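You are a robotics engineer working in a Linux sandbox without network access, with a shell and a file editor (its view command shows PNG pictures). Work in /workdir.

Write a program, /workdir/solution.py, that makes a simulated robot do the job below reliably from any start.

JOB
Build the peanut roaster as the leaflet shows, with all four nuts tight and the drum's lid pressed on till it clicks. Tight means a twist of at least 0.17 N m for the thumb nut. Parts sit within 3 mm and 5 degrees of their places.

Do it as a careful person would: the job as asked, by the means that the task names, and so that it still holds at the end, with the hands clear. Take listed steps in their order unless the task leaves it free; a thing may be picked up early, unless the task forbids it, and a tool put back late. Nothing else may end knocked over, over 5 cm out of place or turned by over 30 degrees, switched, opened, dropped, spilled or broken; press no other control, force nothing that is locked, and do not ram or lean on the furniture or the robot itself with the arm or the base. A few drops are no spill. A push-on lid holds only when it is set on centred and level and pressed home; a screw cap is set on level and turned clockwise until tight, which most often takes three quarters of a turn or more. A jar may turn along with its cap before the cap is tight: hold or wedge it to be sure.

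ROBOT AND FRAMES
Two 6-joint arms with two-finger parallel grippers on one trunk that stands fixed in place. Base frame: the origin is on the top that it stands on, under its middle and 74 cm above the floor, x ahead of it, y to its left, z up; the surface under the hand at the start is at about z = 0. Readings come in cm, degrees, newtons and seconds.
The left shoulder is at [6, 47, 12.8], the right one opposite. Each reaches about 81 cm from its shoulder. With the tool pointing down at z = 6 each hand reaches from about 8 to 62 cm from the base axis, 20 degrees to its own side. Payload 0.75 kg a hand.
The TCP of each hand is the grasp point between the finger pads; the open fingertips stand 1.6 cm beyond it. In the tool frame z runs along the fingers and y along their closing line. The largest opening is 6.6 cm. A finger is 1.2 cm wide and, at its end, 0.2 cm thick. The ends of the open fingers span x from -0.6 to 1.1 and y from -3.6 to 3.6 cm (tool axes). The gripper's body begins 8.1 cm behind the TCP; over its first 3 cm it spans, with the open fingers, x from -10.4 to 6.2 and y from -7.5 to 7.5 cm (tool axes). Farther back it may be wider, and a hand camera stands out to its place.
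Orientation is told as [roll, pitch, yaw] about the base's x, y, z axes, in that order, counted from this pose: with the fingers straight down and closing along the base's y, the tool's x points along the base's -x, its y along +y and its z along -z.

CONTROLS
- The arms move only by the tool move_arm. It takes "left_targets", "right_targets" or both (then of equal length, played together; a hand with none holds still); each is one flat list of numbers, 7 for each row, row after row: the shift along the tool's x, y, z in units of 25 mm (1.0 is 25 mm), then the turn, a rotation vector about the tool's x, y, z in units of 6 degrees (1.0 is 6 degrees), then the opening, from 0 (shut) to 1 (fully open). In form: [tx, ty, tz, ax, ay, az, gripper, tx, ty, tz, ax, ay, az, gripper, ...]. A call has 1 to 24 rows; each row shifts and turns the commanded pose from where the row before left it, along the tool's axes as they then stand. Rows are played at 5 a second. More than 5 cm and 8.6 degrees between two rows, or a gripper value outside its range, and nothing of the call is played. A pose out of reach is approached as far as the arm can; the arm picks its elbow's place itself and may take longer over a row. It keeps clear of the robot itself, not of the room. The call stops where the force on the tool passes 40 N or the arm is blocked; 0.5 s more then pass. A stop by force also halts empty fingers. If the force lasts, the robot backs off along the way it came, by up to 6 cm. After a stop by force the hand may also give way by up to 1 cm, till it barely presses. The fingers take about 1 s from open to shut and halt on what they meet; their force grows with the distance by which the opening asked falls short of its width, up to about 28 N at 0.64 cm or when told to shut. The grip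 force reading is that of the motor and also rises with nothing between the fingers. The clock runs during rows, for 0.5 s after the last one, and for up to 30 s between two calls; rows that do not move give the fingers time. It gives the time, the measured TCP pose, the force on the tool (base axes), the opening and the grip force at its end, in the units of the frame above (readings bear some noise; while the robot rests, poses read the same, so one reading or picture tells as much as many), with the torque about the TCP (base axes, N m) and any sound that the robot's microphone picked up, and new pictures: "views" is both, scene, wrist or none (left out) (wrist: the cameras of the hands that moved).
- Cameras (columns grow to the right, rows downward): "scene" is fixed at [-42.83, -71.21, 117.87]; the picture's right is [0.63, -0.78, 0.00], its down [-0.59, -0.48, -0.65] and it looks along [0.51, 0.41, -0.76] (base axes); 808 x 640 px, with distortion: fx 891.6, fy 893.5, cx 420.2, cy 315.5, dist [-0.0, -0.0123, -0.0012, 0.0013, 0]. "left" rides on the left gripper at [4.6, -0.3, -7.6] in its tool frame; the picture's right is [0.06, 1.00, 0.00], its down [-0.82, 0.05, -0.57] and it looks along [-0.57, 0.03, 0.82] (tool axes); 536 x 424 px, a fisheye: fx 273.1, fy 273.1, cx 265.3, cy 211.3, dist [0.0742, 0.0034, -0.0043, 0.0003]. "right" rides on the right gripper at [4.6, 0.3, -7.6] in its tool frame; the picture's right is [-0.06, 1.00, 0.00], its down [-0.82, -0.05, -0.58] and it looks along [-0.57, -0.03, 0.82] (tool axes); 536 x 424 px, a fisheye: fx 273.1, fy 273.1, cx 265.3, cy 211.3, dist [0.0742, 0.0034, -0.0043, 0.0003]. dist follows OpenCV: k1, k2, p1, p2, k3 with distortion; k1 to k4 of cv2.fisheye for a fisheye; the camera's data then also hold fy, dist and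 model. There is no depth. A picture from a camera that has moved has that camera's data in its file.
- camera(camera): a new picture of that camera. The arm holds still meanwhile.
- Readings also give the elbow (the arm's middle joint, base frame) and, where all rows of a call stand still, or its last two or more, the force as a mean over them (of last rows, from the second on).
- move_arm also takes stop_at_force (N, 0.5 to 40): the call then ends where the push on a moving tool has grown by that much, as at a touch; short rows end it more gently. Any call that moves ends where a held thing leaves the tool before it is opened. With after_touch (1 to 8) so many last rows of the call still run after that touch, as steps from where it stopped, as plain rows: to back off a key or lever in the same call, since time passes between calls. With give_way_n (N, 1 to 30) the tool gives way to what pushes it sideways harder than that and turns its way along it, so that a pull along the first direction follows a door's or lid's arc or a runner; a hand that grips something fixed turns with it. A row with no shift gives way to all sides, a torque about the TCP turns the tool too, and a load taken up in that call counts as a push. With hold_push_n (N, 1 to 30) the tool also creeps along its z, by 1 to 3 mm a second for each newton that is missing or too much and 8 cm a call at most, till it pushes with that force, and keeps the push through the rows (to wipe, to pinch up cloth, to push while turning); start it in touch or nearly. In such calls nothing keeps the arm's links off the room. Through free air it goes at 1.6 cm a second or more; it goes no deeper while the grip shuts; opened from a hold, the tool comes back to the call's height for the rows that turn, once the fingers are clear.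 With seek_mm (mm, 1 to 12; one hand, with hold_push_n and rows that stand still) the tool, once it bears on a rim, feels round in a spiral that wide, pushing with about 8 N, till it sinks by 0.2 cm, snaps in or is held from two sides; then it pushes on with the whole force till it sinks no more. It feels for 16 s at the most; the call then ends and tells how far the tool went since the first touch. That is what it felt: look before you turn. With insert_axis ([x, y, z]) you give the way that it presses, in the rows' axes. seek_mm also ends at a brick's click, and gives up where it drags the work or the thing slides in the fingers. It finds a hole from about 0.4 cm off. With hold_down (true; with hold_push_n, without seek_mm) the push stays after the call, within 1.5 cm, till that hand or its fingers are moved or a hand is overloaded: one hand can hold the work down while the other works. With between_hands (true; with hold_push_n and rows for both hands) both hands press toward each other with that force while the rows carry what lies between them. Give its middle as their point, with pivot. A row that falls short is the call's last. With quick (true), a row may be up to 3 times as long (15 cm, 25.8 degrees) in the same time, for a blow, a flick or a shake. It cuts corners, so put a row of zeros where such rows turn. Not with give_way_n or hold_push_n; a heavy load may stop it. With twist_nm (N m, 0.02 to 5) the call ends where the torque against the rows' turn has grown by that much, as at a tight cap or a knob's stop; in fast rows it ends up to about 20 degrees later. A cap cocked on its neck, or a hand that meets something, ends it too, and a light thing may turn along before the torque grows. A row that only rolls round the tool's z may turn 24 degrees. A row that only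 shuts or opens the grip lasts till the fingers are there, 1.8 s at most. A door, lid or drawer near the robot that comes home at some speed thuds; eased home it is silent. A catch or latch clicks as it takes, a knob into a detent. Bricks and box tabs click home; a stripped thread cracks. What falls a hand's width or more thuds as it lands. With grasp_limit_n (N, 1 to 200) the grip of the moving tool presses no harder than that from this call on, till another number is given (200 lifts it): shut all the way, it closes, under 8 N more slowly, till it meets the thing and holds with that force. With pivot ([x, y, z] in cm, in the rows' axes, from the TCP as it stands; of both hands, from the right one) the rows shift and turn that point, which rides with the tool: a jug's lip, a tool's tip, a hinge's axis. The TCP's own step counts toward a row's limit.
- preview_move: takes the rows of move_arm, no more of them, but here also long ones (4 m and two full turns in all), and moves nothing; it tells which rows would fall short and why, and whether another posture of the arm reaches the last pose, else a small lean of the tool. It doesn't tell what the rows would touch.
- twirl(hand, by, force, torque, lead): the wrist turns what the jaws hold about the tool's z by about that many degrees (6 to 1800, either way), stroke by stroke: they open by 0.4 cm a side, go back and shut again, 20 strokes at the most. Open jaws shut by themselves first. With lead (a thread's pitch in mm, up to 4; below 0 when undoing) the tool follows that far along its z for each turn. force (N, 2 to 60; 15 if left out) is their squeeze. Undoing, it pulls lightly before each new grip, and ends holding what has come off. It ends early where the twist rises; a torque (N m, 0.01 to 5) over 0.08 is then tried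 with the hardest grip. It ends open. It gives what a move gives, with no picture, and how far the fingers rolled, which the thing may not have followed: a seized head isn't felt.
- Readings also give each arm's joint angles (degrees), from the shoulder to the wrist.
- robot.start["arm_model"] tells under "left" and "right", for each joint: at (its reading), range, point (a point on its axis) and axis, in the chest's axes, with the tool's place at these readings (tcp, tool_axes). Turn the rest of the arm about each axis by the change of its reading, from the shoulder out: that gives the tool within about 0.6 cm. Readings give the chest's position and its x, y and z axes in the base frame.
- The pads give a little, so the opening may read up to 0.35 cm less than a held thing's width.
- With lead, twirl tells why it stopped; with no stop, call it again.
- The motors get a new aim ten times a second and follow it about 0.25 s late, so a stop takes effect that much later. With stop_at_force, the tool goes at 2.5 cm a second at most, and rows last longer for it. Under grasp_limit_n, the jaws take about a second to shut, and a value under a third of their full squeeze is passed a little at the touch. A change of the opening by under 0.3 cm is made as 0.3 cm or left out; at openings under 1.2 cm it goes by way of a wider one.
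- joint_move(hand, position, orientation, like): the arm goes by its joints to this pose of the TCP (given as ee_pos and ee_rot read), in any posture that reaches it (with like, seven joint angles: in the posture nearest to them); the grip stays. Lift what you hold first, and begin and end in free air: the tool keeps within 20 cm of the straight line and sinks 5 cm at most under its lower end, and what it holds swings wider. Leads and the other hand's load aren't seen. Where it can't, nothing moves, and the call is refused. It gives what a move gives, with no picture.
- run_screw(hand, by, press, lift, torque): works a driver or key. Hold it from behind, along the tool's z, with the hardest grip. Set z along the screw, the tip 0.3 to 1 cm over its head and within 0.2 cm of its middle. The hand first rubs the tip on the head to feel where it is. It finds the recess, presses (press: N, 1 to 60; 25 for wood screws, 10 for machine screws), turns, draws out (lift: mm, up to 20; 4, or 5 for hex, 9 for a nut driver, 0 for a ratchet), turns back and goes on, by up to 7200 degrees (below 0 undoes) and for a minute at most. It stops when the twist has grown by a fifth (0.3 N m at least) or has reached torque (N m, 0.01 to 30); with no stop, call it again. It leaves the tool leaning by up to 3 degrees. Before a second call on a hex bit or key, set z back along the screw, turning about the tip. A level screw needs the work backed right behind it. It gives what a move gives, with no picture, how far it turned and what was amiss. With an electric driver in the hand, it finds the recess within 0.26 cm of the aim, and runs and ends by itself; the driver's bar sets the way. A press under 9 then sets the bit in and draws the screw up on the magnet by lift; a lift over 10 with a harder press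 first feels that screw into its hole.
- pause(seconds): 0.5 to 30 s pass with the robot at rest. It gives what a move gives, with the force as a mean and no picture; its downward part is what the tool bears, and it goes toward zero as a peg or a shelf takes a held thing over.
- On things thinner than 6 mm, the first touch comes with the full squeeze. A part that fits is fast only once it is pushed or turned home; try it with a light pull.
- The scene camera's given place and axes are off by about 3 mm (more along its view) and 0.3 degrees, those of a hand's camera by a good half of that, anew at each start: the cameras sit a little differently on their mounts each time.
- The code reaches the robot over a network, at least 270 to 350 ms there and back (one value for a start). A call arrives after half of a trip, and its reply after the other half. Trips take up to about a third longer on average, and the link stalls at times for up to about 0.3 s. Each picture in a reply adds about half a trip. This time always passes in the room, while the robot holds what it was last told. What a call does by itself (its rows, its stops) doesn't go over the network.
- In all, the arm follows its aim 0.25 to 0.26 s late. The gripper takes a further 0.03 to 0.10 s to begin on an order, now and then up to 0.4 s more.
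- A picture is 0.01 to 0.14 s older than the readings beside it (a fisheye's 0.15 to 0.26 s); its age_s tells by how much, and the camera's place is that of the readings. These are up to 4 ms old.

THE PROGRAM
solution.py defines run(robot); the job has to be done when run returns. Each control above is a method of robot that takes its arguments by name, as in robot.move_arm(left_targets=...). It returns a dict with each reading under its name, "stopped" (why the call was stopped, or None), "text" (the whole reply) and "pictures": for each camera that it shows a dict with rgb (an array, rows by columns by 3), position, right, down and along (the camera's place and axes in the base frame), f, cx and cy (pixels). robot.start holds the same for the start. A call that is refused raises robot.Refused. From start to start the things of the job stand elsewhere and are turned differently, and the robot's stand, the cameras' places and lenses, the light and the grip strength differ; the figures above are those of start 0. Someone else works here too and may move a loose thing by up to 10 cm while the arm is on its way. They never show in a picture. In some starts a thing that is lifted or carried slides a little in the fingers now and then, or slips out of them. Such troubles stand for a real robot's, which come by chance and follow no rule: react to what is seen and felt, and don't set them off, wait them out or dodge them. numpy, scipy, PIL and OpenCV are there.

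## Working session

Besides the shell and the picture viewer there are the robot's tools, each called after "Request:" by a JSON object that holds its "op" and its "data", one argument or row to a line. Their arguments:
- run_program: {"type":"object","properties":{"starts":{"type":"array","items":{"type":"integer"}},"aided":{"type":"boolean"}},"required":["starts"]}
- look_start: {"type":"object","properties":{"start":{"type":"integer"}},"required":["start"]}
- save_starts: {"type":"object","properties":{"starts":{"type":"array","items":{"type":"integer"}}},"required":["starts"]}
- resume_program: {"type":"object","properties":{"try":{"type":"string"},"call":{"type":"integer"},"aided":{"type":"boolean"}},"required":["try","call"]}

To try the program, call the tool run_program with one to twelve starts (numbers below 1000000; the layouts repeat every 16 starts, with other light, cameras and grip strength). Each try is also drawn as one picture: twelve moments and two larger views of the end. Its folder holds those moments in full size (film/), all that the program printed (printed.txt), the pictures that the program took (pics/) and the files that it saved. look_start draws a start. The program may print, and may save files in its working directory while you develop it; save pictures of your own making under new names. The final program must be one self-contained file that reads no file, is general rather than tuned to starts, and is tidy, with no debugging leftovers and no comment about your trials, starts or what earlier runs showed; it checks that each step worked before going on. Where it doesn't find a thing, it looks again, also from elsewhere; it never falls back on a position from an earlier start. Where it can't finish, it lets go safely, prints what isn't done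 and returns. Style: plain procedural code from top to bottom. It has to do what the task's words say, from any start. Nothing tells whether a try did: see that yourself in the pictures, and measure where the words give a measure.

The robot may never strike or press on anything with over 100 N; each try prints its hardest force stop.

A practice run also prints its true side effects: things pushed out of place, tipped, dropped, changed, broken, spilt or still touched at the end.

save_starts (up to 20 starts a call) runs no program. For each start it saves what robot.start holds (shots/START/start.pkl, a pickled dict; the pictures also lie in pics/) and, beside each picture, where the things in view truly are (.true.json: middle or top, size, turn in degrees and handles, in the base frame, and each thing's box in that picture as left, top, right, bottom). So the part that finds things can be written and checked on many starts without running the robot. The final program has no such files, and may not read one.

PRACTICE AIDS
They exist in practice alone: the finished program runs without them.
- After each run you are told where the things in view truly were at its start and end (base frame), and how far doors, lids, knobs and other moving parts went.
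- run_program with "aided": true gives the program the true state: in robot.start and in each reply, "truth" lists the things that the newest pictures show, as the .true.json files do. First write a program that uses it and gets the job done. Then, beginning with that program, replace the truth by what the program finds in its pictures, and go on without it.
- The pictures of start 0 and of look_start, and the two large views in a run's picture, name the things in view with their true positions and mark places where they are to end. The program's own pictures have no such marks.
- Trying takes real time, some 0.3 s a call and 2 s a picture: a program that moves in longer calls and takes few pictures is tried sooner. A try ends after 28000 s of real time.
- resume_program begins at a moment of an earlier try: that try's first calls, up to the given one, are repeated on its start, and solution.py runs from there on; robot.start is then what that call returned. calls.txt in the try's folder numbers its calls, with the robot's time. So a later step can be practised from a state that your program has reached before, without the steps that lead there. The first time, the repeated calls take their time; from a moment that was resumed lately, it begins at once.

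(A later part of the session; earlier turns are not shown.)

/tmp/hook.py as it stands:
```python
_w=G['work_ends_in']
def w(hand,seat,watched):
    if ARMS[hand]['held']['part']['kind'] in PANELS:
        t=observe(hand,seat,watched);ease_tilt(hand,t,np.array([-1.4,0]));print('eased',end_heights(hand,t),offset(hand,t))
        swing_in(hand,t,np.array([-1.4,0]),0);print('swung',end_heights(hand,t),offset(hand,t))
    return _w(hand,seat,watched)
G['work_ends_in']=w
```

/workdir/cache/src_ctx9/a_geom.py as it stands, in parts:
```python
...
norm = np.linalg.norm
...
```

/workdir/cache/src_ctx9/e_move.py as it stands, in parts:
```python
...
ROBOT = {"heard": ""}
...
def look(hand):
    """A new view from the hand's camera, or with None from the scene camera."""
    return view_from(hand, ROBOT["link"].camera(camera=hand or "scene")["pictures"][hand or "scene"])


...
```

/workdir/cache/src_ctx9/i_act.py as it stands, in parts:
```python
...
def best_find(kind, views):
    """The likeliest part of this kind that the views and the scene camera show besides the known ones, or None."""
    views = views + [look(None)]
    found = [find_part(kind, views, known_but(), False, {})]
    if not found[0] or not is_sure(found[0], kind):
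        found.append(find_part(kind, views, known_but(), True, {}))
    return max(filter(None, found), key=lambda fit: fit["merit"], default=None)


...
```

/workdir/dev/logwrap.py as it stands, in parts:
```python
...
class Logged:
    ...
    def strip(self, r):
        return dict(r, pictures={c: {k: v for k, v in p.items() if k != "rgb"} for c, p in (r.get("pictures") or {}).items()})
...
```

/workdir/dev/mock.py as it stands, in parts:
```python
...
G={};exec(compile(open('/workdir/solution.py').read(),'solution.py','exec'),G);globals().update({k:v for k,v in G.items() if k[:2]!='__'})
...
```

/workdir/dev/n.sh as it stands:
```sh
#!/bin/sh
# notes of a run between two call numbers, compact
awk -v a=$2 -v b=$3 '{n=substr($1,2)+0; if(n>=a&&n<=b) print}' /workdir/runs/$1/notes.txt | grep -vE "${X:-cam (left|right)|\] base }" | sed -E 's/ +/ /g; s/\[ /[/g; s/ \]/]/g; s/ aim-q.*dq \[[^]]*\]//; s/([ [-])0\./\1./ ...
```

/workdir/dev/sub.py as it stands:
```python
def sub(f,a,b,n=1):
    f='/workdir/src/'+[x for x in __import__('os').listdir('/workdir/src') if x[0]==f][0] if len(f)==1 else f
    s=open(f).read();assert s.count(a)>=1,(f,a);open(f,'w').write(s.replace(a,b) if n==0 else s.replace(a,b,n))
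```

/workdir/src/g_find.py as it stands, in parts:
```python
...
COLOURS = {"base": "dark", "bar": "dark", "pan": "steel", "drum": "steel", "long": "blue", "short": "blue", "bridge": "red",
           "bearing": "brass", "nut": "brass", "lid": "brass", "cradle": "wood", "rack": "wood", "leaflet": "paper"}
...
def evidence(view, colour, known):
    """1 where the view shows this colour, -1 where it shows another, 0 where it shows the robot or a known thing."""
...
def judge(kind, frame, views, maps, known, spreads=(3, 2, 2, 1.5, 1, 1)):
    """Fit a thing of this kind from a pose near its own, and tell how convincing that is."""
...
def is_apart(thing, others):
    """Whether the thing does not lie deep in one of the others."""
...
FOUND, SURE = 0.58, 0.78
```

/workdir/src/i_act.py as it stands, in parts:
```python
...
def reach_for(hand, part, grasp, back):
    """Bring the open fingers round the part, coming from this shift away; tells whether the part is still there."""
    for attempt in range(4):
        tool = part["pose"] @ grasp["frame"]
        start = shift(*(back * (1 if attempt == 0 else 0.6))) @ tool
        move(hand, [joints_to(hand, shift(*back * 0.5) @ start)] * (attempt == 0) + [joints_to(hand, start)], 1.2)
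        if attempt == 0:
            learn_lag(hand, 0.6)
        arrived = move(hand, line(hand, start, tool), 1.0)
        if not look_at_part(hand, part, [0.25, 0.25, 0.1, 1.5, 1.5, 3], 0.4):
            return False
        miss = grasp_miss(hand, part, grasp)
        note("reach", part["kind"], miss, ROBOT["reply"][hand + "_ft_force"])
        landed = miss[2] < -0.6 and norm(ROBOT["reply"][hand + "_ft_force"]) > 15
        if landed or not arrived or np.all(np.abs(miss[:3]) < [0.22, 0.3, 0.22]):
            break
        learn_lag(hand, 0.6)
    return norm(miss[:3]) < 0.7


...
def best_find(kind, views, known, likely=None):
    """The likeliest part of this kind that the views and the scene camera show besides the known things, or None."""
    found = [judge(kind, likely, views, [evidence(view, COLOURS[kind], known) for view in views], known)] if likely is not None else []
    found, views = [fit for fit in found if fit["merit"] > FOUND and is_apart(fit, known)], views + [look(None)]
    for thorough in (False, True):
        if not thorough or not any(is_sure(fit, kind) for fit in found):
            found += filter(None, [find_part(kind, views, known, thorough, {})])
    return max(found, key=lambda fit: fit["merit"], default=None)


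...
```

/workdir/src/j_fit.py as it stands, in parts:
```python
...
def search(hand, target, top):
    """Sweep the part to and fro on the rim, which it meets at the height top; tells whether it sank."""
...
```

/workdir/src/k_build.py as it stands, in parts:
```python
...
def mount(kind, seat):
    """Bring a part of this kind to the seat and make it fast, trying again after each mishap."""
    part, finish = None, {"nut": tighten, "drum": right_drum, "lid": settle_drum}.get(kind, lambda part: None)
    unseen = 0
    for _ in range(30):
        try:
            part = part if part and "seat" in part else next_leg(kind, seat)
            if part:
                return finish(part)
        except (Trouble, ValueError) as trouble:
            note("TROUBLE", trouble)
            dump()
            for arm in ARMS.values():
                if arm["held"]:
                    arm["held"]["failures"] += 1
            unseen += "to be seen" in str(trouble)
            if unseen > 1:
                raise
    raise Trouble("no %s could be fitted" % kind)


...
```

```bash
cd /workdir && python - <<'E'
import glob,re,numpy as np
F=[]
for f in sorted(glob.glob('runs/02[34]*/notes.txt')):
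    for l in open(f):
        m=re.search(r'reach (\w+) \[(.*?)\] \[(.*)\]',l)
        if m:
            v=np.array(m[3].split(','),float);F.append(np.linalg.norm(v))
            if F[-1]>11: print(f.split('/')[1],re.sub(' +',' ',l.strip()))
print(len(F),np.percentile(F,[50,90,97]))
E
W=170 dev/n.sh 024_start11 1095 1150 
```

```text
024_start15 [1038 1758s] reach bearing [ 0.25 -0.11 -0.15 -0.95 -0.99 -0.58] [-2.7, -0.4, 10.9]
024_start15 [1041 1762s] reach bearing [ 0.02 0.04 -0.15 0.14 -0.08 0.19] [-5.7, -2.3, 19.1]
024_start15 [1151 1988s] reach lid [ 0.02 -0.01 -0.22 0.07 0.57 -0.06] [-2.0, 1.3, 11.2]
024_start15 [1154 1992s] reach lid [-0. -0.17 -0.19 0.42 -1.31 0.39] [-3.0, 2.4, 24.2]
024_start7 [995 1702s] reach bearing [-0.18 -0.02 0.04 -0.34 -0.39 -0.14] [-4.8, 1.9, 10.9]
024_start9 [854 1505s] reach nut [-0.04 0.1 -0.26 0.67 1.96 0.53] [-4.3, -9.9, 35.8]
024_start9 [857 1508s] reach nut [-0.01 0.07 -0.25 -0.33 0.48 -0.03] [-3.7, -10.7, 35.0]
024_start9 [1133 1994s] reach lid [ 0.02 -0.1 -0.05 -0.38 0.01 -0.37] [-3.0, 4.5, 24.4]
237 [ 2.27596134  5.20306697 11.14546528]
[1097 1886s] look drum merit .90 .58 moved [.01 .09 .04 -.65 .14 -.26]
[1097 1886s] reach drum [-.14 -.08 -.24 -.05 .63 .49] [1.4, .2, 2.2]
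[1100 1890s] look drum merit .89 .57 moved [-.02 .02 .01 -.14 . .09]
[1100 1890s] reach drum [.03 -.05 -.06 .04 .04 .19] [.7, -.4, 1.6]
[1101 1892s] shut drum 3.90 33.20
[1107 1912s] q [-61.02 30.98 56.68 -12.15 85.41 116.83]
[1109 1912s] held drum .49 3016 grip change [.05 -.02 .05 -2.07 -11.8 -1.11] [.48]
[1109 1912s] off [.33 -.48 2.24 3.52 -3.28 -.57]
[1109 1912s] TROUBLE the drum has slid in the fingers
[1113 1923s] q [-66.12 28.73 59.7 .89 81.83 110.96]
[1115 1923s] held drum .48 2927 grip change [-.02 .07 .1 -.77 -9.34 -.4] [.5]
[1115 1923s] off [.19 -.42 2.25 6.11 -1.55 -.15]
[1115 1923s] TROUBLE the drum has slid in the fingers
[1117 1929s] q [-70.09 26.27 62. 10.88 79.15 106.54]
[1120 1929s] WIDE .42 [. -.02 .14]
[1120 1929s] held drum .39 3086 grip change [.18 -.03 -.11 .05 -31. -.74] [.39 .37 .4]
[1120 1929s] off [.72 -1.73 2.49 .2 -5.28 -4.03]
[1120 1929s] TROUBLE the drum has slid in the fingers
[1123 1937s] q [-69.3 34.14 46.52 13.14 92.36 105.29]
[1125 1937s] held drum .47 3147 grip change [.49 -.01 .04 -.51 -28.07 .22] [.46]
[1125 1937s] off [.55 -1.84 2.68 2.65 -5.43 -1.13]
[1125 1937s] TROUBLE the drum has slid in the fingers
[1128 1943s] q [-73.76 36.69 45.35 27.42 93.67 101.15]
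[1130 1943s] held drum .44 3019 grip change [-.15 -.05 -.08 -.47 .13 .1] [.41]
[1130 1943s] off [.11 -.16 2.85 .32 .02 .29]
[1131 1947s] near [-.09 .02 2.11 -.21 .19 .27] [.1 -2.38 1.49 .18 -1.33 -.71]
[1132 1950s] slide None 1.15 -> [-.14 -.06 .72 -.76 1.19 .25] F [-1.8, 6.0, -5.8] ([4.1, 19.4], 16, -89.0)
[1133 1952s] home [-.06 .07 .03 .33 -.39 -.09] [2.1, -9.7, .0] ([4.0, 18.3], 14, -90.0)
[1135 1952s] held drum .55 2797 grip change [-.12 .06 -.03 .18 -.76 -.31] []
[1135 1952s] off [.03 -.02 -. -.44 -.51 -.1]
[1139 1957s] RESULT drum .60 2464 [-.02 .03 -.06 .15 .1 .19]
[1139 1957s] DRUM 3.98 [4]
[1142 1968s] look drum merit .88 .64 moved [-.04 .05 .05 .46 -.29 -.01]
[1145 1972s] look drum merit .86 .63 moved [-.01 -.04 -.01 -.72 -.01 .04]
[1145 1972s] reach drum [-.06 -.05 -.11 -.01 -.95 .11] [.4, .7, 2.4]
[1146 1974s] shut drum 3.94 33.30
```

```bash
cd /workdir && cat > /tmp/a.py <<'E'
import pickle,numpy as np,sys
L=pickle.load(open('runs/%s/log.pkl'%sys.argv[1],'rb'))
for n in range(int(sys.argv[2]),int(sys.argv[3])):
    nm,kw,r=L['calls'][n-1]
    if nm=='camera': continue
    h='left' if 'left_targets' in kw else 'right'
    print(n,h[0],r['time'],r[h+'_ee_pos'],r[h+'_ee_rot'],r[h+'_ft_force'],r[h+'_grip_width'],[(x['centre'],x['tilt'],x['yaw']) for x in r.get('truth') or [] if any(w in x['name'] for w in sys.argv[4:])])
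E
cp /tmp/a.py dev/tt.py; python dev/tt.py 024_start11 1100 1140 "roasting drum" "drum w" base | cut -c1-190; python - <<'E'
import pickle
L=pickle.load(open('/workdir/runs/024_start11/log.pkl','rb'))
print({x['name'] for c in L['calls'] for x in c[2].get('truth') or []})
E
```

```text
1101 l 1892.3 [62.71, 35.6, 8.13] [16.7, -13.8, -3.1] [1.9, -0.5, 1.3] 3.9 [([32.2, -1.5, 4.1], 0, -89.0), ([58.2, 39.1, 4.2], 55, 87.0)]
1102 l 1894.3 [62.72, 35.28, 14.17] [15.6, -13.7, -2.3] [-5.6, 3.2, -5.9] 3.9 [([32.2, -1.5, 4.1], 0, -89.0), ([58.7, 38.9, 9.7], 47, 87.0)]
1103 r 1898.3 [33.51, -42.06, 23.71] [0.2, -1.2, 10.5] [4.5, 0.7, 1.9] 6.59 [([32.2, -1.5, 4.1], 0, -89.0), ([58.7, 38.9, 9.8], 47, 87.0)]
1104 r 1902.0 [22.02, -10.76, 21.78] [-6.5, -46.8, 48.5] [-1.1, -0.3, 2.4] 6.59 [([32.2, -1.5, 4.1], 0, -89.0), ([58.7, 38.9, 9.8], 47, 87.0)]
1105 l 1908.0 [29.3, 5.74, 34.18] [10.8, -7.7, -160.4] [-0.4, 0.5, -7.1] 3.9 [([32.2, -1.5, 4.1], 0, -89.0), ([33.9, 3.8, 30.3], 47, -73.0)]
1106 l 1910.0 [28.13, -1.27, 20.34] [12.4, -7.6, -177.8] [1.5, -0.7, -2.4] 3.9 [([32.2, -1.5, 4.1], 0, -89.0), ([32.1, -4.8, 16.7], 47, -89.0)]
1107 l 1911.5 [27.97, -1.32, 17.3] [11.7, -7.7, -178.4] [4.4, -7.6, -2.0] 3.9 [([32.2, -1.5, 4.1], 0, -89.0), ([31.9, -4.9, 13.6], 47, -90.0)]
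1110 r 1916.7 [33.54, -41.99, 24.08] [-0.1, -1.4, 10.4] [-0.4, 0.2, -2.7] 6.59 [([32.2, -1.5, 4.1], 0, -89.0), ([31.9, -4.8, 13.5], 47, -90.0)]
1111 r 1920.3 [29.76, -17.82, 27.83] [-5.8, -27.0, 85.5] [-1.6, -1.8, -1.6] 6.59 [([32.2, -1.5, 4.1], 0, -89.0), ([31.9, -4.8, 13.5], 47, -90.0)]
1112 l 1921.7 [27.69, -1.61, 20.33] [9.6, 3.8, -176.8] [-0.1, -1.8, -6.7] 3.9 [([32.2, -1.5, 4.1], 0, -89.0), ([32.3, -4.8, 17.1], 57, -89.0)]
1113 l 1923.4 [27.74, -1.35, 17.39] [8.8, 4.3, -176.8] [4.8, -8.7, -2.9] 3.9 [([32.2, -1.5, 4.1], 0, -89.0), ([32.0, -4.7, 13.6], 50, -90.0)]
1116 l 1926.9 [27.42, -1.53, 20.33] [8.2, 13.1, -176.0] [0.5, -2.1, -6.7] 3.94 [([32.2, -1.5, 4.1], 0, -89.0), ([29.5, -5.3, 15.1], 21, -94.0)]
1117 l 1928.6 [27.51, -1.52, 18.83] [9.0, 14.0, -176.4] [0.9, -7.9, 5.0] 3.98 [([32.2, -1.5, 4.1], 0, -89.0), ([30.3, -5.0, 13.8], 28, -92.0)]
1121 r 1934.3 [29.61, -17.81, 27.64] [-5.5, -26.9, 85.6] [0.9, 0.3, 1.4] 6.59 [([32.2, -1.5, 4.1], 0, -89.0), ([30.4, -5.0, 13.8], 28, -92.0)]
1122 l 1935.4 [29.35, -1.3, 22.6] [4.8, 14.4, -172.2] [-3.3, 8.2, -6.7] 3.9 [([32.2, -1.5, 4.1], 0, -89.0), ([30.4, -4.9, 17.0], 8, -91.0)]
1123 l 1937.0 [29.23, -1.64, 19.85] [3.5, 14.4, -172.8] [3.0, -8.6, 1.3] 3.9 [([32.2, -1.5, 4.1], 0, -89.0), ([30.4, -5.1, 14.1], 7, -91.0)]
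1126 r 1940.2 [29.67, -17.84, 27.82] [-5.4, -26.9, 85.6] [-2.3, -1.7, -2.6] 6.59 [([32.2, -1.5, 4.1], 0, -89.0), ([30.4, -5.1, 14.1], 7, -91.0)]
1127 l 1941.5 [29.62, -1.85, 23.17] [0.6, 27.1, -171.7] [-2.6, 9.4, -7.6] 3.9 [([32.2, -1.5, 4.1], 0, -89.0), ([32.1, -4.7, 17.4], 17, -89.0)]
1128 l 1943.0 [29.8, -1.89, 19.76] [-0.5, 27.6, -172.2] [1.9, -11.1, -2.1] 3.9 [([32.2, -1.5, 4.1], 0, -89.0), ([32.2, -4.6, 14.0], 17, -89.0)]
1131 l 1946.6 [30.03, -1.71, 19.04] [-0.8, 27.1, -172.4] [3.8, -11.2, -1.3] 3.9 [([32.2, -1.5, 4.1], 0, -89.0), ([32.4, -4.4, 13.2], 16, -89.0)]
1132 l 1950.5 [30.01, -1.76, 17.67] [-2.0, 26.7, -173.0] [-1.8, 6.0, -5.8] 3.9 [([32.2, -1.5, 4.1], 0, -89.0), ([32.3, -4.4, 11.7], 16, -89.0)]
1133 l 1951.8 [30.05, -1.69, 16.94] [-0.1, 27.6, -172.7] [2.1, -9.7, 0.0] 3.9 [([32.2, -1.5, 4.1], 0, -89.0), ([32.2, -4.5, 11.1], 14, -90.0)]
1136 l 1955.0 [30.08, -1.63, 17.16] [0.2, 27.8, -172.4] [0.4, -2.4, -1.9] 5.5 [([32.2, -1.5, 4.1], 0, -89.0), ([32.3, -4.5, 11.1], 4, -89.0)]
1137 l 1956.7 [30.09, -1.42, 24.47] [1.8, 28.3, -171.2] [-2.2, 7.0, -3.8] 5.5 [([32.2, -1.5, 4.1], 0, -89.0), ([32.3, -4.5, 11.1], 4, -89.0)]
{'red bridge', 'thumb nut', 'long side panel', 'roasting drum', 'roaster base', 'short end panel', 'ash pan', 'grate bar', 'brass bearing', 'drum lid'}
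```

```bash
cd /workdir && X='cam (left|right)' W=150 dev/n.sh 024_start11 1155 1260
```

```text
[1157 1990s] look lid merit .66 .42 moved [.01 .03 .01 .76 -.69 -.05]
[1157 1990s] reach lid [-.13 .02 -.16 -.27 .99 -.02] [-1.3, -.9, 1.6]
[1158 1993s] shut lid 1.40 33.00
[1163 2007s] q [-62.5 28.37 53.09 3.51 80.61 1.72]
[1165 2007s] base .62 [.05 .02 -.06]
[1165 2007s] held lid .56 877 grip change [-.12 .01 .01 -.17 1.41 .06] []
[1165 2007s] off [-.09 .06 2.66 -.63 .66 .]
[1166 2012s] near [-.01 -.07 1.44 .3 -.13 -.41] [.04 -1.04 .55 .04 -.61 -.28]
[1167 2014s] slide None .30 -> [-.03 -.07 1.07 -.18 -.14 -.41] F [-.8, .6, .4] 
[1168 2015s] slide None .30 -> [-.03 -.07 1.05 -.18 -.14 -.4] F [-.4, 1.2, .4] 
[1169 2017s] slide [. -.25 .] .60 -> [-.04 -.4 .92 -1.11 -.2 .08] F [-.6, 1.3, .2] 
[1170 2020s] slide [. .25 .] .60 -> [-.09 .13 1.06 .41 .02 -.22] F [-1.0, .8, -.8] 
[1171 2021s] slide [.1 .25 .] .50 -> [.14 .42 1.17 1.07 -.57 .08] F [-1.1, 1.0, .5] 
[1172 2023s] slide [.1 -.25 .] .50 -> [.27 -.27 .94 -.65 -.62 -.53] F [.9, -.9, 3.0] 
[1173 2025s] slide [-.1 -.25 .] .40 -> [-.05 -.45 .89 -.97 .17 -.2] F [-1.0, .2, -.6] 
[1174 2027s] slide [-.1 .25 .] .40 -> [-.17 .31 1.09 .89 .37 -.11] F [.5, .7, .0] 
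[1175 2029s] slide [.03 .25 .] .30 -> [.09 .13 1.06 .28 -.48 .22] F [-1.1, 3.4, -.4] 
[1176 2031s] slide [.03 -.25 .] .30 -> [-.07 -.32 .88 -.87 -.02 .18] F [-1.7, 4.7, -1.2] 
[1177 2032s] slide [.2 -.25 .] .20 -> [.2 -.12 .97 -.44 -.66 -.09] F [-1.3, 2.9, -.1] 
[1178 2034s] slide [.2 .25 .] .20 -> [.33 .34 1.07 .73 -.9 -.18] F [-1.7, .9, 1.2] 
[1179 2036s] slide [-.2 .25 .] .10 -> [-.08 .25 .91 .66 .63 .5] F [-1.8, 2.7, .5] 
[1180 2038s] slide [-.2 -.25 .] .10 -> [-.04 -.42 .8 -.8 .97 .04] F [-2.7, 4.1, -.7] 
[1181 2039s] slide None .15 -> [-.05 -.42 .8 -.88 1.03 .03] F [-3.0, 3.5, .3] 
[1182 2041s] TROUBLE the lid did not go in
[1185 2044s] q [-62.41 26.72 55.55 3.23 77.83 1.38]
[1187 2044s] base .61 [-.02 .01 -.06]
[1187 2044s] held lid .53 891 grip change [-.03 -. -.01 .38 -1.75 -.15] []
[1187 2044s] off [.15 .29 3.03 1.74 -2.43 -.03]
[1188 2048s] near [-.03 .13 1.87 .63 -.15 .03] [-.14 -1.09 1.24 .11 -1.03 -.33]
[1189 2051s] slide None .30 -> [.11 -.04 .85 -.19 .42 -.16] F [-3.3, 4.6, 1.0] 
[1190 2054s] slide [. -.25 .] .40 -> [.16 -.43 .69 -1.18 .42 -.07] F [.9, -3.6, 1.3] 
[1191 2056s] slide [. .25 .] .40 -> [-.1 .3 1.05 .48 .66 -.08] F [.1, -1.0, .5] 
[1192 2058s] slide [.1 .25 .] .30 -> [.06 .32 .96 .42 .23 -.08] F [-.7, .7, .9] 
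[1193 2060s] slide [.1 -.25 .] .30 -> [.06 -.49 .78 -1.59 .36 .02] F [-1.6, 3.1, -1.0] 
[1194 2061s] slide [-.1 -.25 .] .20 -> [-.14 -.21 .83 -.71 1.05 -.44] F [-.4, -1.7, 1.3] 
[1195 2063s] slide [-.1 .25 .] .20 -> [-.25 .27 .69 .02 1.22 -.04] F [-.9, .3, 1.1] 
[1196 2064s] slide [.03 .25 .] .10 -> [-.17 .41 .74 .2 .62 .17] F [.4, .3, 2.1] 
[1197 2067s] slide [.03 -.25 .] .10 -> [.22 -.49 .48 -1.93 .02 -.3] F [-2.1, 4.6, -1.9] 
[1198 2068s] slide None -.17 -> [.22 -.5 .48 -1.93 .02 -.3] F [.2, -2.2, 2.4] 
[1199 2069s] slide [.2 -.25 .] .00 -> [.24 -.33 .52 -1.45 .02 -.] F [-.4, .2, .4] 
[1200 2070s] slide None -.13 -> [.17 -.2 .56 -1.29 -.09 .1] F [-.3, -.4, 1.4] 
[1201 2072s] slide [.2 .25 .] .00 -> [.15 .31 .66 -.07 -.12 -.05] F [.8, -.7, 1.4] 
[1202 2073s] slide None .01 -> [.15 .34 .66 .01 -.18 -.14] F [.6, -.4, 1.3] 
[1203 2074s] slide [-.2 .25 .] -.10 -> [.08 .2 .6 -.17 .42 -.25] F [-.9, 1.6, -1.6] 
[1204 2076s] slide None -.05 -> [.06 .19 .59 -.17 .42 -.25] F [-.6, 2.0, -.5] 
[1205 2077s] slide [-.2 -.25 .] -.10 -> [-.07 -.38 .46 -1.56 .92 .07] F [-2.8, 3.4, -1.7] 
[1206 2078s] slide None -.19 -> [-.09 -.39 .45 -1.56 .92 .07] F [-.6, -.2, .7] 
[1207 2080s] TROUBLE the lid did not go in
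[1210 2084s] q [-62.55 28.16 53.03 3.41 80.58 1.68]
[1212 2084s] base .61 [.02 -.02 .12]
[1212 2084s] held lid .51 887 grip change [-.02 -.01 -.02 .07 -2.2 -.04] []
[1212 2084s] off [.22 .28 2.91 2.58 -2.96 -.05]
[1213 2088s] q [-62.87 30.73 48.18 4.66 85.96 1.35]
[1215 2088s] base .62 [-.03 .01 -.04]
[1215 2088s] held lid .54 886 grip change [.01 .03 .11 .28 -.02 -.08] []
[1215 2088s] off [-.1 .1 2.76 .38 -.41 -.01]
[1216 2091s] near [-.08 .07 1.35 .05 .16 -.04] [-.22 -1.36 1.56 .24 -1.44 -.63]
[1217 2095s] slide None .30 -> [-.06 .1 .32 -.53 .56 -.01] F [-3.3, 6.5, -2.0] 
[1218 2096s] press .50 [-.03 .05 .02 .6 -.26 .14] [3.5, -5.8, 5.1] [1]
[1219 2098s] press .90 [-.01 .16 .01 1.19 -.8 .37] [.3, -1.1, 11.1] [0]
[1220 2099s] press 1.30 [.02 .17 .01 1.52 -1.04 .31] [1.0, -2.1, 15.5] [1]
[1221 2100s] press 1.70 [.1 .11 -.02 2.06 -1.31 .19] [2.7, -2.7, 16.2] [1]
[1222 2101s] press 2.10 [.11 .06 -.02 2.48 -1.61 -.07] [1.7, -2.0, 17.7] [2]
[1223 2103s] press 2.50 [.11 .07 -.13 2.86 -1.77 -.1] [1.8, -3.0, 20.8] heard: snap [2]
[1225 2110s] roll -1 -1.61 [2] [-3.0, 6.4, -3.0]
[1226 2111s] roll -1 -.87 [1] [-4.1, 7.3, -2.9]
[1227 2112s] roll -1 -.05 [0] [-2.5, 5.6, -3.2]
[1228 2113s] roll -1 1.33 [1] [-3.2, 7.7, -3.2]
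[1229 2114s] roll -1 1.76 [2] [-4.2, 5.7, -3.5]
[1234 2121s] base .62 [-. . .02]
[1234 2121s] LID .44 [.1 .13 .03 1.14 -.08 .03] -1.71 -.21 [1]
[1235 2125s] CHECKPOINT ('done', 'lid')
```

```bash
cd /workdir && X='cam (left|right)|\] base |slide ' W=150 dev/n.sh 024_start5 128 225; python dev/tt.py 024_start5 186 194 "long side" | cut -c1-200
```

```text
[130 217s] RESULT bar .63 849 [.13 -.03 .05 -1.82 .13 .09]
[131 220s] CHECKPOINT ('done', 'bar')
[131 220s] PICK long right [41.29 -17.47 1.1] 2.01 final w .30
[133 223s] look long merit 1.03 .69 moved [-.05 -.04 .03 -.37 1.38 -.18]
[136 226s] look long merit .99 .66 moved [-.16 .02 .09 -.02 .09 .18]
[136 226s] reach long [-.27 -.1 -.03 .31 -.08 .5] [-.9, 1.8, 1.8]
[139 230s] look long merit .97 .65 moved [.01 -.01 .03 -.07 -.18 -.03]
[139 230s] reach long [.08 -.03 .09 -.11 -.09 -.1] [.0, .3, 1.5]
[140 232s] shut long .26 24.00
[145 245s] q [53.23 40.49 48.12 8.89 81.84 -39.79]
[147 245s] held long .63 1629 grip change [-.09 .03 .01 .29 -.34 .3] [.63]
[147 245s] off [-.04 -.12 8.03 -.17 -.09 -.35]
[148 250s] near [. .44 6.1 -.37 -.59 -.2] [.11 -.06 .47 .47 -.13 -.25]
[154 257s] held long .56 1506 grip change [.11 .01 .13 -.07 -.08 -.03] []
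[154 257s] off [.21 .23 5.11 -1.78 -.01 .18]
[154 257s] ENDS [5.11 5.11]
[159 263s] held long .57 1524 grip change [-.11 -. .04 .09 -4.12 -.25] []
[159 263s] off [.38 .18 4.75 -2.5 -2.85 .53]
[159 263s] ENDS [5.16 4.33]
[164 270s] held long .59 1558 grip change [-.17 -.02 -.05 .12 -5.16 -.43] []
[164 270s] off [.59 .64 4.75 -4.04 -5.29 2.26]
[164 270s] ENDS [5.51 4.]
[165 274s] TROUBLE the long did not go in
[169 287s] q [55.16 53.5 20.7 3.03 102.99 -36.01]
[171 287s] held long .63 1256 grip change [.12 -.01 .1 .95 -1.99 .53] [.65]
[171 287s] off [.11 -.28 9. -1.43 -2.51 -.87]
[172 291s] q [55.39 55.51 18.3 2.62 106.33 -36.7]
[174 291s] held long .61 1747 grip change [-.01 .02 .22 -1.42 .41 .01] []
[174 291s] off [-.48 .39 7.79 1.34 .51 .17]
[175 295s] q [55.72 56.04 16.62 1.74 106.08 -36.19]
[177 295s] held long .65 1684 grip change [-.03 -.03 -.34 .24 -.21 .08] []
[177 295s] off [-.09 -.08 8.47 -.37 -.32 -.55]
[178 299s] near [.4 .37 5.45 .42 .39 .27] [.12 -2.61 1.74 .37 -.95 -.08]
[181 303s] held long .60 1753 grip change [-.02 .03 .05 -.13 -3.98 -.01] []
[181 303s] off [.68 .47 4.87 .87 -3.18 .25]
[181 303s] ENDS [5.33 4.4]
[182 307s] TROUBLE the long did not go in
[186 313s] held long .74 1052 grip change [-.02 -.03 -. .01 .28 -.01] [.74]
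[188 319s] look long merit .59 .57 moved [.48 -.05 .01 -.2 1.1 -.04]
[191 323s] look long merit .28 .34 moved [.2 .06 -.1 .81 -.78 .17]
[192 325s] TROUBLE the left hand could not take the long
[196 332s] held long .74 1058 grip change [-.01 .01 .01 .06 .13 .02] [.74]
[198 339s] look long merit .65 .50 moved [.25 -.06 .39 .01 -1.66 -.03]
[201 343s] look long merit .72 .59 moved [-.05 .06 -. .71 -.39 .06]
[201 343s] reach long [-.13 .11 -.24 .1 -.5 .58] [-1.0, 4.1, .1]
[204 346s] look long merit .67 .46 moved [-.22 -.04 -.04 -.27 -2.05 .04]
[204 346s] reach long [.01 .05 -.45 .11 -2.14 -.21] [-.9, 3.6, -.8]
[207 349s] look long merit .61 .46 moved [.09 .02 -.03 .32 -.18 -.04]
[207 349s] reach long [-.02 -.02 .1 -.15 -.2 .29] [-1.9, 3.4, -.5]
[208 351s] shut long .26 24.00
[214 360s] held long .33 1204 grip change [-.01 -.02 -.05 .07 -.11 -.] [.45 .44 .41]
[216 366s] look long merit 1.01 .74 moved [-.05 -.12 -.1 -1.28 .23 .32]
[219 370s] look long merit .99 .68 moved [.08 .03 -.09 -.02 -.67 -.02]
[219 370s] reach long [-.16 -.08 -.21 .26 .67 -.08] [-.8, -2.6, .1]
[220 372s] shut long .26 23.40
[225 384s] q [53.69 41.94 44.36 8.11 84.04 -39.29]
187 l 319.0 [18.02, 5.7, 24.06] [15.7, -55.4, -114.5] [-0.1, -0.2, 0.9] 6.59 [([17.0, -0.3, 16.4], 41, 84.0), ([41.1, -21.6, 3.6], 0, 2.0)]
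189 l 321.2 [17.83, 3.73, 22.11] [15.2, -56.0, -114.2] [-0.6, 2.9, 0.0] 2.34 [([17.0, -0.3, 16.4], 41, 84.0), ([41.1, -21.6, 3.6], 0, 2.0)]
190 l 322.9 [17.47, 1.19, 20.11] [15.4, -55.6, -114.1] [-1.4, 3.6, -0.8] 2.34 [([17.0, -0.3, 16.4], 41, 84.0), ([41.1, -21.6, 3.6], 0, 2.0)]
192 l 325.4 [17.83, 5.14, 23.63] [16.9, -56.4, -115.7] [1.7, -3.1, -0.2] 2.34 [([17.0, -0.3, 16.4], 41, 84.0), ([41.1, -21.6, 3.6], 0, 2.0)]
193 l 330.9 [33.68, 42.12, 23.65] [-1.0, -0.7, -9.7] [3.9, -0.3, 1.8] 2.34 [([17.0, -0.3, 16.4], 41, 84.0), ([41.1, -21.6, 3.6], 0, 2.0)]
```

```bash
cd /workdir && cat > /tmp/e.py <<'E'
exec(open('dev/sub.py').read())
sub('i','''        landed = miss[2] < -0.6 and norm(ROBOT["reply"][hand + "_ft_force"]) > 15
''','''        landed = norm(ROBOT["reply"][hand + "_ft_force"]) > (15 if miss[2] < -0.6 else 22)
''')
sub('k','''                    arm["held"]["failures"] += 1
''','''                    arm["held"]["failures"] += 0.4 if "has slid" in str(trouble) else 1
''')
E
python /tmp/e.py; cat dev/x7.py dev/mk.sh dev/logwrap.py; cat src/e_move.py; dev/mk.sh dev/x7.py; timeout 560 python dev/mock.py 7 /tmp/hook.py 2>&1 | grep -cE "RESULT"
```

```text
def run(robot):
    begin(robot)
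    try:
        if len(mounted()) == 1:
            clear_round_base()
        for kind, seat in seats_in_order()[len(mounted()) - 1:]:
            mount(kind, seat)
            checkpoint(("done", kind))
    except Trouble as trouble:
        print("Stopped:", trouble)
    clear_hands()
#!/bin/sh
cd /workdir; dev/build.sh src/[a-y]_*.py dev/cache.py dev/state.py "$@" dev/logwrap.py


# ---- development log
import pickle, time, traceback
DEVLOG = {"calls": [], "notes": []}
class Logged:
    def __init__(self, robot):
        self.robot, self.start, self.Refused = robot, robot.start, robot.Refused
        DEVLOG["start"] = self.strip(robot.start)
    def strip(self, r):
        return dict(r, pictures={c: {k: v for k, v in p.items() if k != "rgb"} for c, p in (r.get("pictures") or {}).items()})
    def __getattr__(self, name):
        def f(**kw):
            try:
                r = getattr(self.robot, name)(**kw)
            except self.Refused as e:
                DEVLOG["calls"].append((name, kw, {"refused": str(e)})); note("REFUSED", name, str(e)[:300]); raise
            DEVLOG["calls"].append((name, kw, self.strip(r)))
            if r.get("stopped"): note("STOPPED", name, r["stopped"])
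            return r
        return f
def note(*words):
    np.set_printoptions(suppress=True, linewidth=250, precision=2)
    line = "[%d %.0fs] " % (len(DEVLOG["calls"]), ROBOT["reply"]["time"]) + " ".join(("%.2f" % w) if isinstance(w, float) else str(w) for w in words)
    DEVLOG["notes"].append(line)
    with open("notes.txt", "a") as f: f.write(line + "\n")
real_run = run
def run(robot):
    t0 = time.time()
    try:
        real_run(Logged(robot))
    except Exception:
        print(traceback.format_exc()[-1500:])
    finally:
        pickle.dump(DEVLOG, open("log.pkl", "wb")); print("real %.0f cpu %.0f" % (time.time() - t0, time.process_time()))


# ---------------------------------------------------------------- moving and looking

OPEN = 6.6
ROW_UNITS = np.array([2.5, 2.5, 2.5, 6.0, 6.0, 6.0])
JOINT_AXES = (2, 1, 1, 2, 1, 2)
LINK_WEIGHTS = ((1, 0.8, 20.0), (3, 0.7, 18.0), (5, 0.9, 9.0))
JOINT_GIVE = np.array([0.0, 0.014, 0.011, 0.07, 0.07, 0.0])
JOINT_DRAG = np.array([0.07, 0.3, 0.3, 0.15, 0.2, 0.2])
SIGNS = {"left": np.array([-1, 1, 1, -1, 1, -1]), "right": np.ones(6)}

ROBOT = {"heard": ""}
ARMS = {}
WORLD = {"things": [], "edge": 57.0, "wall": 59.5, "bumps": 0}


class Trouble(Exception):
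    """A step did not work."""


def connect(robot):
    ROBOT.update(link=robot, reply=robot.start)
    for hand in HANDS:
        tool, lens = read_tool(robot.start, hand), robot.start["pictures"][hand]
        mount = inv(tool) @ camera_pose(lens)
        ARMS[hand] = {"aim": joints_for(hand, tool), "opening": OPEN, "errors": arm_errors(hand, np.zeros(18)),
                      "held": None, "told mount": mount, "mount": mount, "way": np.zeros(6), "lag": np.zeros(6), "astray": False,
                      "optics": make_view(lens)}


def call(name, **arguments):
    try:
        ROBOT["reply"] = getattr(ROBOT["link"], name)(**arguments)
    except ROBOT["link"].Refused as refusal:
        for hand in HANDS:
            if hand + "_targets" in arguments:
                lose_aim(hand)
        raise Trouble("the robot refused: %s" % refusal) from refusal
    ROBOT["heard"] += "".join(line for line in ROBOT["reply"]["text"].split("\n") if line.startswith("heard"))
    return ROBOT["reply"]


def read_joints(hand):
    return joints_for(hand, read_tool(ROBOT["reply"], hand))


def tool_now(hand):
    return true_tool(ARMS[hand]["errors"], hand, read_joints(hand))


def width_now(hand):
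    return ROBOT["reply"][hand + "_grip_width"]


def joints_to(hand, tools):
    return readings_for(ARMS[hand]["errors"], hand, tools)


def aim_view(view):
    """Give the view the camera's pose and the parts of the robot in sight, as they follow from its joint readings."""
    view.update(robot=[], covered={})
    for hand, (q, width) in view["postures"].items():
        tool = true_tool(ARMS[hand]["errors"], hand, q)
        view["robot"] += finger_frames(tool, width)
        if hand == view["hand"]:
            view.update(tool=tool, camera=tool @ ARMS[hand]["mount"])
        elif view["hand"] is None or norm(tool[:3, 3] - tool_at(view["hand"], view["postures"][view["hand"]][0])[:3, 3]) < 40:
            view["robot"] += [(PALM, tool)] + [link[:2] for link in link_bodies(hand, q) if view["hand"] is None]
    return view


def view_from(hand, picture):
    postures = {each: (read_joints(each), width_now(each)) for each in HANDS}
    if hand:
        postures[hand] = joints_for(hand, camera_pose(picture) @ inv(ARMS[hand]["told mount"])), width_now(hand)
    camera = None if hand else WORLD.get("scene", camera_pose(picture))
    return aim_view(dict(make_view(picture), hand=hand, postures=postures, camera=camera))


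def look(hand):
    """A new view from the hand's camera, or with None from the scene camera."""
    return view_from(hand, ROBOT["link"].camera(camera=hand or "scene")["pictures"][hand or "scene"])


def droop(hand, q, way):
    """How far the joints come to rest from their aim, under their load and after turning this way."""
    frames = joint_frames(hand, q)
    load = np.zeros(6)
    for link, weight, reach in LINK_WEIGHTS:
        centre = frames[link][:3, 3] + reach * frames[link][:3, 2]
        for joint in range(link + 1):
            arm, axis = centre - frames[joint][:3, 3], frames[joint][:3, JOINT_AXES[joint]]
            load[joint] += weight * (arm[0] * axis[1] - arm[1] * axis[0])
    sag = JOINT_GIVE * load
    return sag - (JOINT_DRAG + 0.4 * np.abs(sag)) * way


def short_rows(hand, start, corners, stride=4.6, turn=8.3):
    """Joint poses through the corners that lie no more than a row apart."""
    rows = []
    for corner in corners:
        count = 1
        while True:
            steps = [start + (corner - start) * i / count for i in range(count + 1)]
            tools = [tool_at(hand, q) for q in steps]
            moves = np.array([pose_step(inv(a) @ b) for a, b in zip(tools, tools[1:])])
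            excess = max(norm(moves[:, :3], axis=1).max() / stride, norm(moves[:, 3:], axis=1).max() / turn)
            if excess <= 1:
                break
            count = max(count + 1, int(count * excess))
        rows += steps[1:]
        start = corner
    return rows


def drive(paths, stride=4.6, **options):
    """Send each hand in paths through its joint aims; tells whether they all ran without a stop."""
    paths = {hand: short_rows(hand, ARMS[hand]["aim"], corners, stride, min(8.3, 4 * stride)) for hand, corners in paths.items()}
    count = max(map(len, paths.values()))
    for first in range(0, count, 24):
        targets = {}
        for hand, path in paths.items():
            arm, rows = ARMS[hand], []
            for q in (path + path[-1:] * count)[first:min(first + 24, count)]:
                rows += [*(pose_step(inv(tool_at(hand, arm["aim"])) @ tool_at(hand, q)) / ROW_UNITS), arm["opening"] / OPEN]
                arm["aim"] = q
            targets[hand + "_targets"] = [float(number) for number in rows]
        reply = call("move_arm", views="none", **targets, **options)
        if reply["stopped"] or "out of reach" in reply["text"]:
            for hand in paths:
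                lose_aim(hand)
            return False
    return True


def lose_aim(hand):
    """Note that the robot has changed the arm's aim by itself."""
    ARMS[hand].update(aim=read_joints(hand), astray=True, lag=np.zeros(6))


def regain_aim(hand):
    """Set the arm's aim anew, to where it stands in free air."""
    arm, q = ARMS[hand], read_joints(hand)
    aim = q - droop(hand, q, np.zeros(6))
    tool = tool_at(hand, aim)
    try:
        call("joint_move", hand=hand, position=tool[:3, 3].tolist(), like=ROBOT["reply"][hand + "_joint angles"],
             orientation=Rotation.from_matrix(tool[:3, :3] @ DOWN).as_euler("xyz", degrees=True).tolist())
    except Trouble:
        arm["aim"] = aim
        return
    arm.update(aim=aim, astray=False)


def move(hand, corners, stride=4.6, learnt=True, **options):
    """Take the arm through these joint readings, allowing for its droop and, if learnt, for how it lagged at its last rest."""
    arm, last, aims = ARMS[hand], read_joints(hand), []
    for q in corners:
        arm["way"] = np.where(np.abs(q - last) > 0.1, np.sign(q - last), arm["way"])
        aims.append(q - droop(hand, q, arm["way"]) - learnt * arm["lag"])
        last = q
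    return drive({hand: aims}, stride, **options)


def learn_lag(hand, share=1.0):
    """Note how far the arm, at rest in free air, stands from where its droop would have it."""
    arm, q = ARMS[hand], read_joints(hand)
    arm["lag"] = arm["lag"] + share * (q - arm["aim"] - droop(hand, q, arm["way"]) - arm["lag"])


def line(hand, start, end, step=1.5):
    """Joint readings that take the tool straight from one pose to another."""
    change = pose_step(inv(start) @ end)
    count = int(max(norm(change[:3]) / step, norm(change[3:]) / 8)) + 1
    corners = joints_to(hand, np.array([start @ step_pose(change * (i + 1) / count) for i in range(count)]))
    if not np.all((corners > JOINT_LOW - 8) & (corners < JOINT_HIGH + 3)) or wall_room(hand, corners).min() < -0.5:
        raise Trouble("out of the %s arm's reach" % hand)
    return list(corners)


def set_fingers(hand, opening):
    ARMS[hand]["opening"] = float(np.clip(opening, 0, OPEN))
    return drive({hand: [ARMS[hand]["aim"]]})
2965 solution.py
0
```

```bash
cd /workdir && timeout 560 python dev/mock.py 7 /tmp/hook.py 2>&1 | tail -12; cat dev/state.py | head -60
```

```text
216d963d22 bas0.00 lea0.83 rac0.64 cra0.75 lon0.73 lon0.68 sho0.78 sho0.72 dru0.72 pan0.93 bri0.86 bri0.92 lid0.86 bea0.83 bea0.80 nut0.95 nut0.91 nut0.95 nut0.84 bar1.01 bar0.97 bar0.94 bar0.95
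eased [4.58 5.28] [ 0.1  -0.    4.93  0.    2.4  -0.  ]
swung [4.17 4.89] [ 0.17  0.13  4.53  0.8   2.48 -0.89]
eased [4.59 5.29] [ 0.1   0.    4.94  0.    2.41 -0.  ]
swung [4.16 4.93] [ 0.13  0.15  4.54  0.65  2.61 -0.88]
eased [4.61 5.31] [ 0.1  -0.01  4.96 -0.    3.75  0.01]
swung [3.2  3.73] [ 0.17  0.13  3.46 -1.16  2.88 -1.39]
eased [4.6 5.3] [ 0.1  -0.01  4.95 -0.01  3.75  0.  ]
swung [4.21 4.91] [ 0.17  0.13  4.56 -0.01  3.76 -1.4 ]
real 108 cpu 131


def tru(hand, p=None):
    p = p or ARMS[hand]["held"]["part"]
    ts = [t for t in ROBOT["reply"].get("truth") or [] if norm(np.array(t["centre"]) - apply(p["pose"], SHAPES[p["kind"]]["middle"])) < 1.2 and "base" not in t["name"]]
    return (ts[0]["foot_top_z"], ts[0]["tilt"], ts[0]["yaw"]) if ts else ""


def state_key():
    import hashlib
    r = ROBOT["reply"]
    return "/workdir/cache/st_%s.pkl" % hashlib.md5(repr([r["time"], r["left_ee_pos"], r["right_ee_pos"]]).encode()).hexdigest()[:12]


def checkpoint(tag):
    import pickle
    call("pause", seconds=0.5)
    arms = {h: {k: v for k, v in ARMS[h].items() if k != "optics"} for h in HANDS}
    lens = {h: {k: v for k, v in ARMS[h]["optics"]["lens"].items() if k != "rgb"} for h in HANDS}
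    WORLD["time"] = ROBOT["reply"]["time"]
    pickle.dump((WORLD, arms, TABLE_HUES, lens, tag), open(state_key(), "wb"))
    note("CHECKPOINT", tag)


def begin(robot):
    """-> tag of the checkpoint resumed from, or None"""
    import pickle
    if robot.start["time"] > 0.2:
        ROBOT.update(link=robot, reply=robot.start)
        import glob
        states = [pickle.load(open(f, "rb")) for f in glob.glob("/workdir/cache/st_*.pkl")]
        w, arms, hues, lens, tag = min(states, key=lambda s: sum(np.abs(s[1][h]["aim"] - read_joints(h)).sum() for h in HANDS) + abs(s[0].get("time", robot.start["time"] + 2) - robot.start["time"]))
        WORLD.update(w); TABLE_HUES.update(hues); ARMS.update(arms)
        for h in HANDS: ARMS[h]["optics"] = make_view(dict(lens[h], rgb=np.zeros((424, 536, 3), np.uint8)))
        return tag
    connect(robot)
    cached_survey()


def dump():
    import pickle
    arms = {h: {k: v for k, v in ARMS[h].items() if k != "optics"} for h in HANDS}
    r = {k: v for k, v in ROBOT["reply"].items() if k != "pictures"}
    pickle.dump((WORLD, arms, TABLE_HUES, r), open("dump_%d.pkl" % len(DEVLOG["calls"]), "wb"))


TRUE_KINDS = {'roaster base':'base','ash pan':'pan','grate bar':'bar','long side panel':'long','short end panel':'short','red bridge':'bridge','brass bearing':'bearing','roasting drum':'drum','thumb nut':'nut'}


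def truth_miss(part):
    import itertools
    r = next((c[2] for c in DEVLOG["calls"][::-1] if c[2].get("truth")), {})
    ts = [t for t in r.get("truth") or [] if TRUE_KINDS.get(t["name"]) == part["kind"]]
    if not ts: return ""
    t = min(ts, key=lambda t: norm(np.array(t["centre"]) - middle_of(part)))
    d = middle_of(part) - t["centre"]
    return "true %s tilt %s" % (np.round(d, 1), t["tilt"]) if norm(d) < 4 or part["kind"] != "nut" else ""
```

```bash
cd /workdir && cat dev/mock.py /tmp/hook.py; cp /tmp/hook.py dev/hook.py
```

```text
"""Runs solution.py on an ideal robot with stubbed vision, to catch slips in the code: mock.py <start with cached survey>"""
import sys,pickle,os,time,traceback,numpy as np
st=int(sys.argv[1]);os.makedirs('/tmp/mock',exist_ok=True);os.chdir('/tmp/mock')
if os.path.exists('notes.txt'): os.remove('notes.txt')
G={};exec(compile(open('/workdir/solution.py').read(),'solution.py','exec'),G);globals().update({k:v for k,v in G.items() if k[:2]!='__'})
start=pickle.load(open(f'/workdir/shots/{st}/start.pkl','rb'))
class Mock:
    class Refused(Exception): pass
    def __init__(s):
        s.start=start;s.T={h:read_tool(start,h) for h in HANDS};s.w={h:6.6 for h in HANDS};s.t=0
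    def reply(s,dt):
        s.t+=dt;r=dict(start,time=s.t,stopped=None,text='chest axes',pictures={},truth=[])
        for h in HANDS:
            q=joints_for(h,s.T[h]);q=q+droop(h,q,ARMS[h]['way']);T=tool_at(h,q)
            r[h+'_ee_pos']=T[:3,3].tolist();r[h+'_ee_rot']=Rotation.from_matrix(T[:3,:3]@DOWN).as_euler('xyz',degrees=True).tolist();r[h+'_grip_width']=s.w[h]
        f=sys._getframe()
        while f:
            if f.f_code.co_name=='press_lid' and f.f_locals.get('depth',0)>1: r['text']+='\nheard: snap'
            if f.f_code.co_name=='firm_stroke' and f.f_locals.get('roll',-99)>0:
                for h in HANDS: r[h+'_ft_torque']=[0,0,.4]
            f=f.f_back
        s.last=r;return r
    def move_arm(s,**k):
        for h in HANDS:
            if h+'_targets' in k:
                rows=np.array(k[h+'_targets']).reshape(-1,7);assert 1<=len(rows)<=24
                for row in rows:
                    d=row[:6]*ROW_UNITS
                    assert norm(d[:3])<=5 and (norm(d[3:])<=8.6 or (norm(d[:5])<1e-6 and abs(d[5])<=24)) and 0<=row[6]<=1,row
                    s.T[h]=s.T[h]@step_pose(d);w=row[6]*6.6
                    if w<0.1:
                        f=sys._getframe()
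                        while f and 'grasp' not in f.f_locals: f=f.f_back
                        w=(ARMS[h]['held']['width'] if ARMS[h]['held'] else f.f_locals['grasp'].get('width',2.4) if f else 2.4)-0.05
                    s.w[h]=w
        return s.reply(len(rows)/5+.8)
    def joint_move(s,hand,position,orientation,like=None):
        s.T[hand]=pose(position,Rotation.from_euler('xyz',orientation,degrees=True).as_matrix()@DOWN);return s.reply(1)
    def pause(s,seconds): return s.reply(seconds)
    def twirl(s,**k): return s.reply(10)
    def camera(s,camera):
        p=dict(start['pictures'][camera])
        if camera!='scene':
            C=read_tool(s.last,camera)@ARMS[camera]['told mount'];p.update(position=C[:3,3],right=C[:3,0],down=C[:3,1],along=C[:3,2])
        return {'pictures':{camera:p}}
real_fit=G['fit_shape']
def fake_fit(views,shape,frame,doubt,blockers=(),spreads=(1,),prior=None,axes=np.eye(3)):
    r=real_fit(views,shape,frame,doubt,blockers,(1,),prior,axes);return dict(r,pose=frame if prior is None else prior,score=0.75)
G['fit_shape']=fake_fit;G['slide_jointly']=lambda views,maps,shape,frame,*a,**k:(0.5,frame);G['colour_fit']=lambda *a:0.8
G['checkpoint']=lambda tag:None
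if len(sys.argv)>2: exec(open(sys.argv[2]).read())
G['run'](Mock())
_w=G['work_ends_in']
def w(hand,seat,watched):
    if ARMS[hand]['held']['part']['kind'] in PANELS:
        t=observe(hand,seat,watched);ease_tilt(hand,t,np.array([-1.4,0]));print('eased',end_heights(hand,t),offset(hand,t))
        swing_in(hand,t,np.array([-1.4,0]),0);print('swung',end_heights(hand,t),offset(hand,t))
    return _w(hand,seat,watched)
G['work_ends_in']=w
```

```bash
cd /workdir && cat > /tmp/e.py <<'E'
exec(open('dev/sub.py').read())
sub('i','''    found = [judge(kind, likely, views, [evidence(view, COLOURS[kind], known) for view in views], known)] if likely is not None else []
    found, views = [fit for fit in found if fit["merit"] > FOUND and is_apart(fit, known)], views + [look(None)]
''','''    views = views + [look(None)]
    found = [] if likely is None else [judge(kind, likely, views, [evidence(view, COLOURS[kind], known) for view in views], known)]
    found = [fit for fit in found if fit["merit"] > FOUND and is_apart(fit, known)]
''')
E
python /tmp/e.py; cat > /tmp/hook2.py <<'E'
exec(open('/workdir/dev/hook.py').read())
_s=G['sits_right'];N=[0]
def s(part,seat,views):
    if part['kind']=='bar':
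        N[0]+=1
        if N[0] in (2,3,5): 
            r=_s(part,seat,views);part.pop('seat');return False
    return _s(part,seat,views)
G['sits_right']=s
G['find_part']=lambda *a:None
G['SURE']=2
E
dev/mk.sh dev/x7.py; timeout 560 python dev/mock.py 7 /tmp/hook2.py 2>&1 | grep -vE "eased|swung"| tail -12; grep -E "RESULT|TROUBLE|FOUND" /tmp/mock/notes.txt | cut -c1-80 | head -14;  grep -c RESULT /tmp/mock/notes.txt
```

```text
2966 solution.py
216d963d22 bas0.00 lea0.83 rac0.64 cra0.75 lon0.73 lon0.68 sho0.78 sho0.72 dru0.72 pan0.93 bri0.86 bri0.92 lid0.86 bea0.83 bea0.80 nut0.95 nut0.91 nut0.95 nut0.84 bar1.01 bar0.97 bar0.94 bar0.95
real 111 cpu 137
[23 33s] RESULT pan 0.75 2326 [0. 0. 0. 0. 0. 0.]
[47 64s] RESULT bar 0.75 790 [0. 0. 0. 0. 0. 0.]
[72 98s] RESULT bar 0.75 760 [0. 0. 0. 0. 0. 0.]
[79 110s] RESULT bar 0.75 1142 [0. 0. 0. 0. 0. 0.]
[79 110s] TROUBLE the bar does not sit right
[140 204s] FOUND bar 0.99 [35.22 -0.61  1.98] tilt 0.00 
[142 204s] RESULT bar 0.75 0 [0. 0. 0. 0. 0. 0.]
[165 230s] RESULT bar 0.75 792 [-0.  0.  0.  0.  0.  0.]
[172 244s] RESULT bar 0.75 1175 [-0.  0.  0.  0.  0.  0.]
[206 285s] RESULT bar 0.75 668 [0. 0. 0. 0. 0. 0.]
[242 335s] RESULT long 0.75 1070 [0. 0. 0. 0. 0. 0.]
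[278 383s] RESULT long 0.75 1034 [-0.  0.  0.  0.  0.  0.]
[322 455s] RESULT short 0.75 802 [0. 0. 0. 0. 0. 0.]
[358 505s] RESULT short 0.75 850 [0. 0. 0. 0. 0. 0.]
21
```

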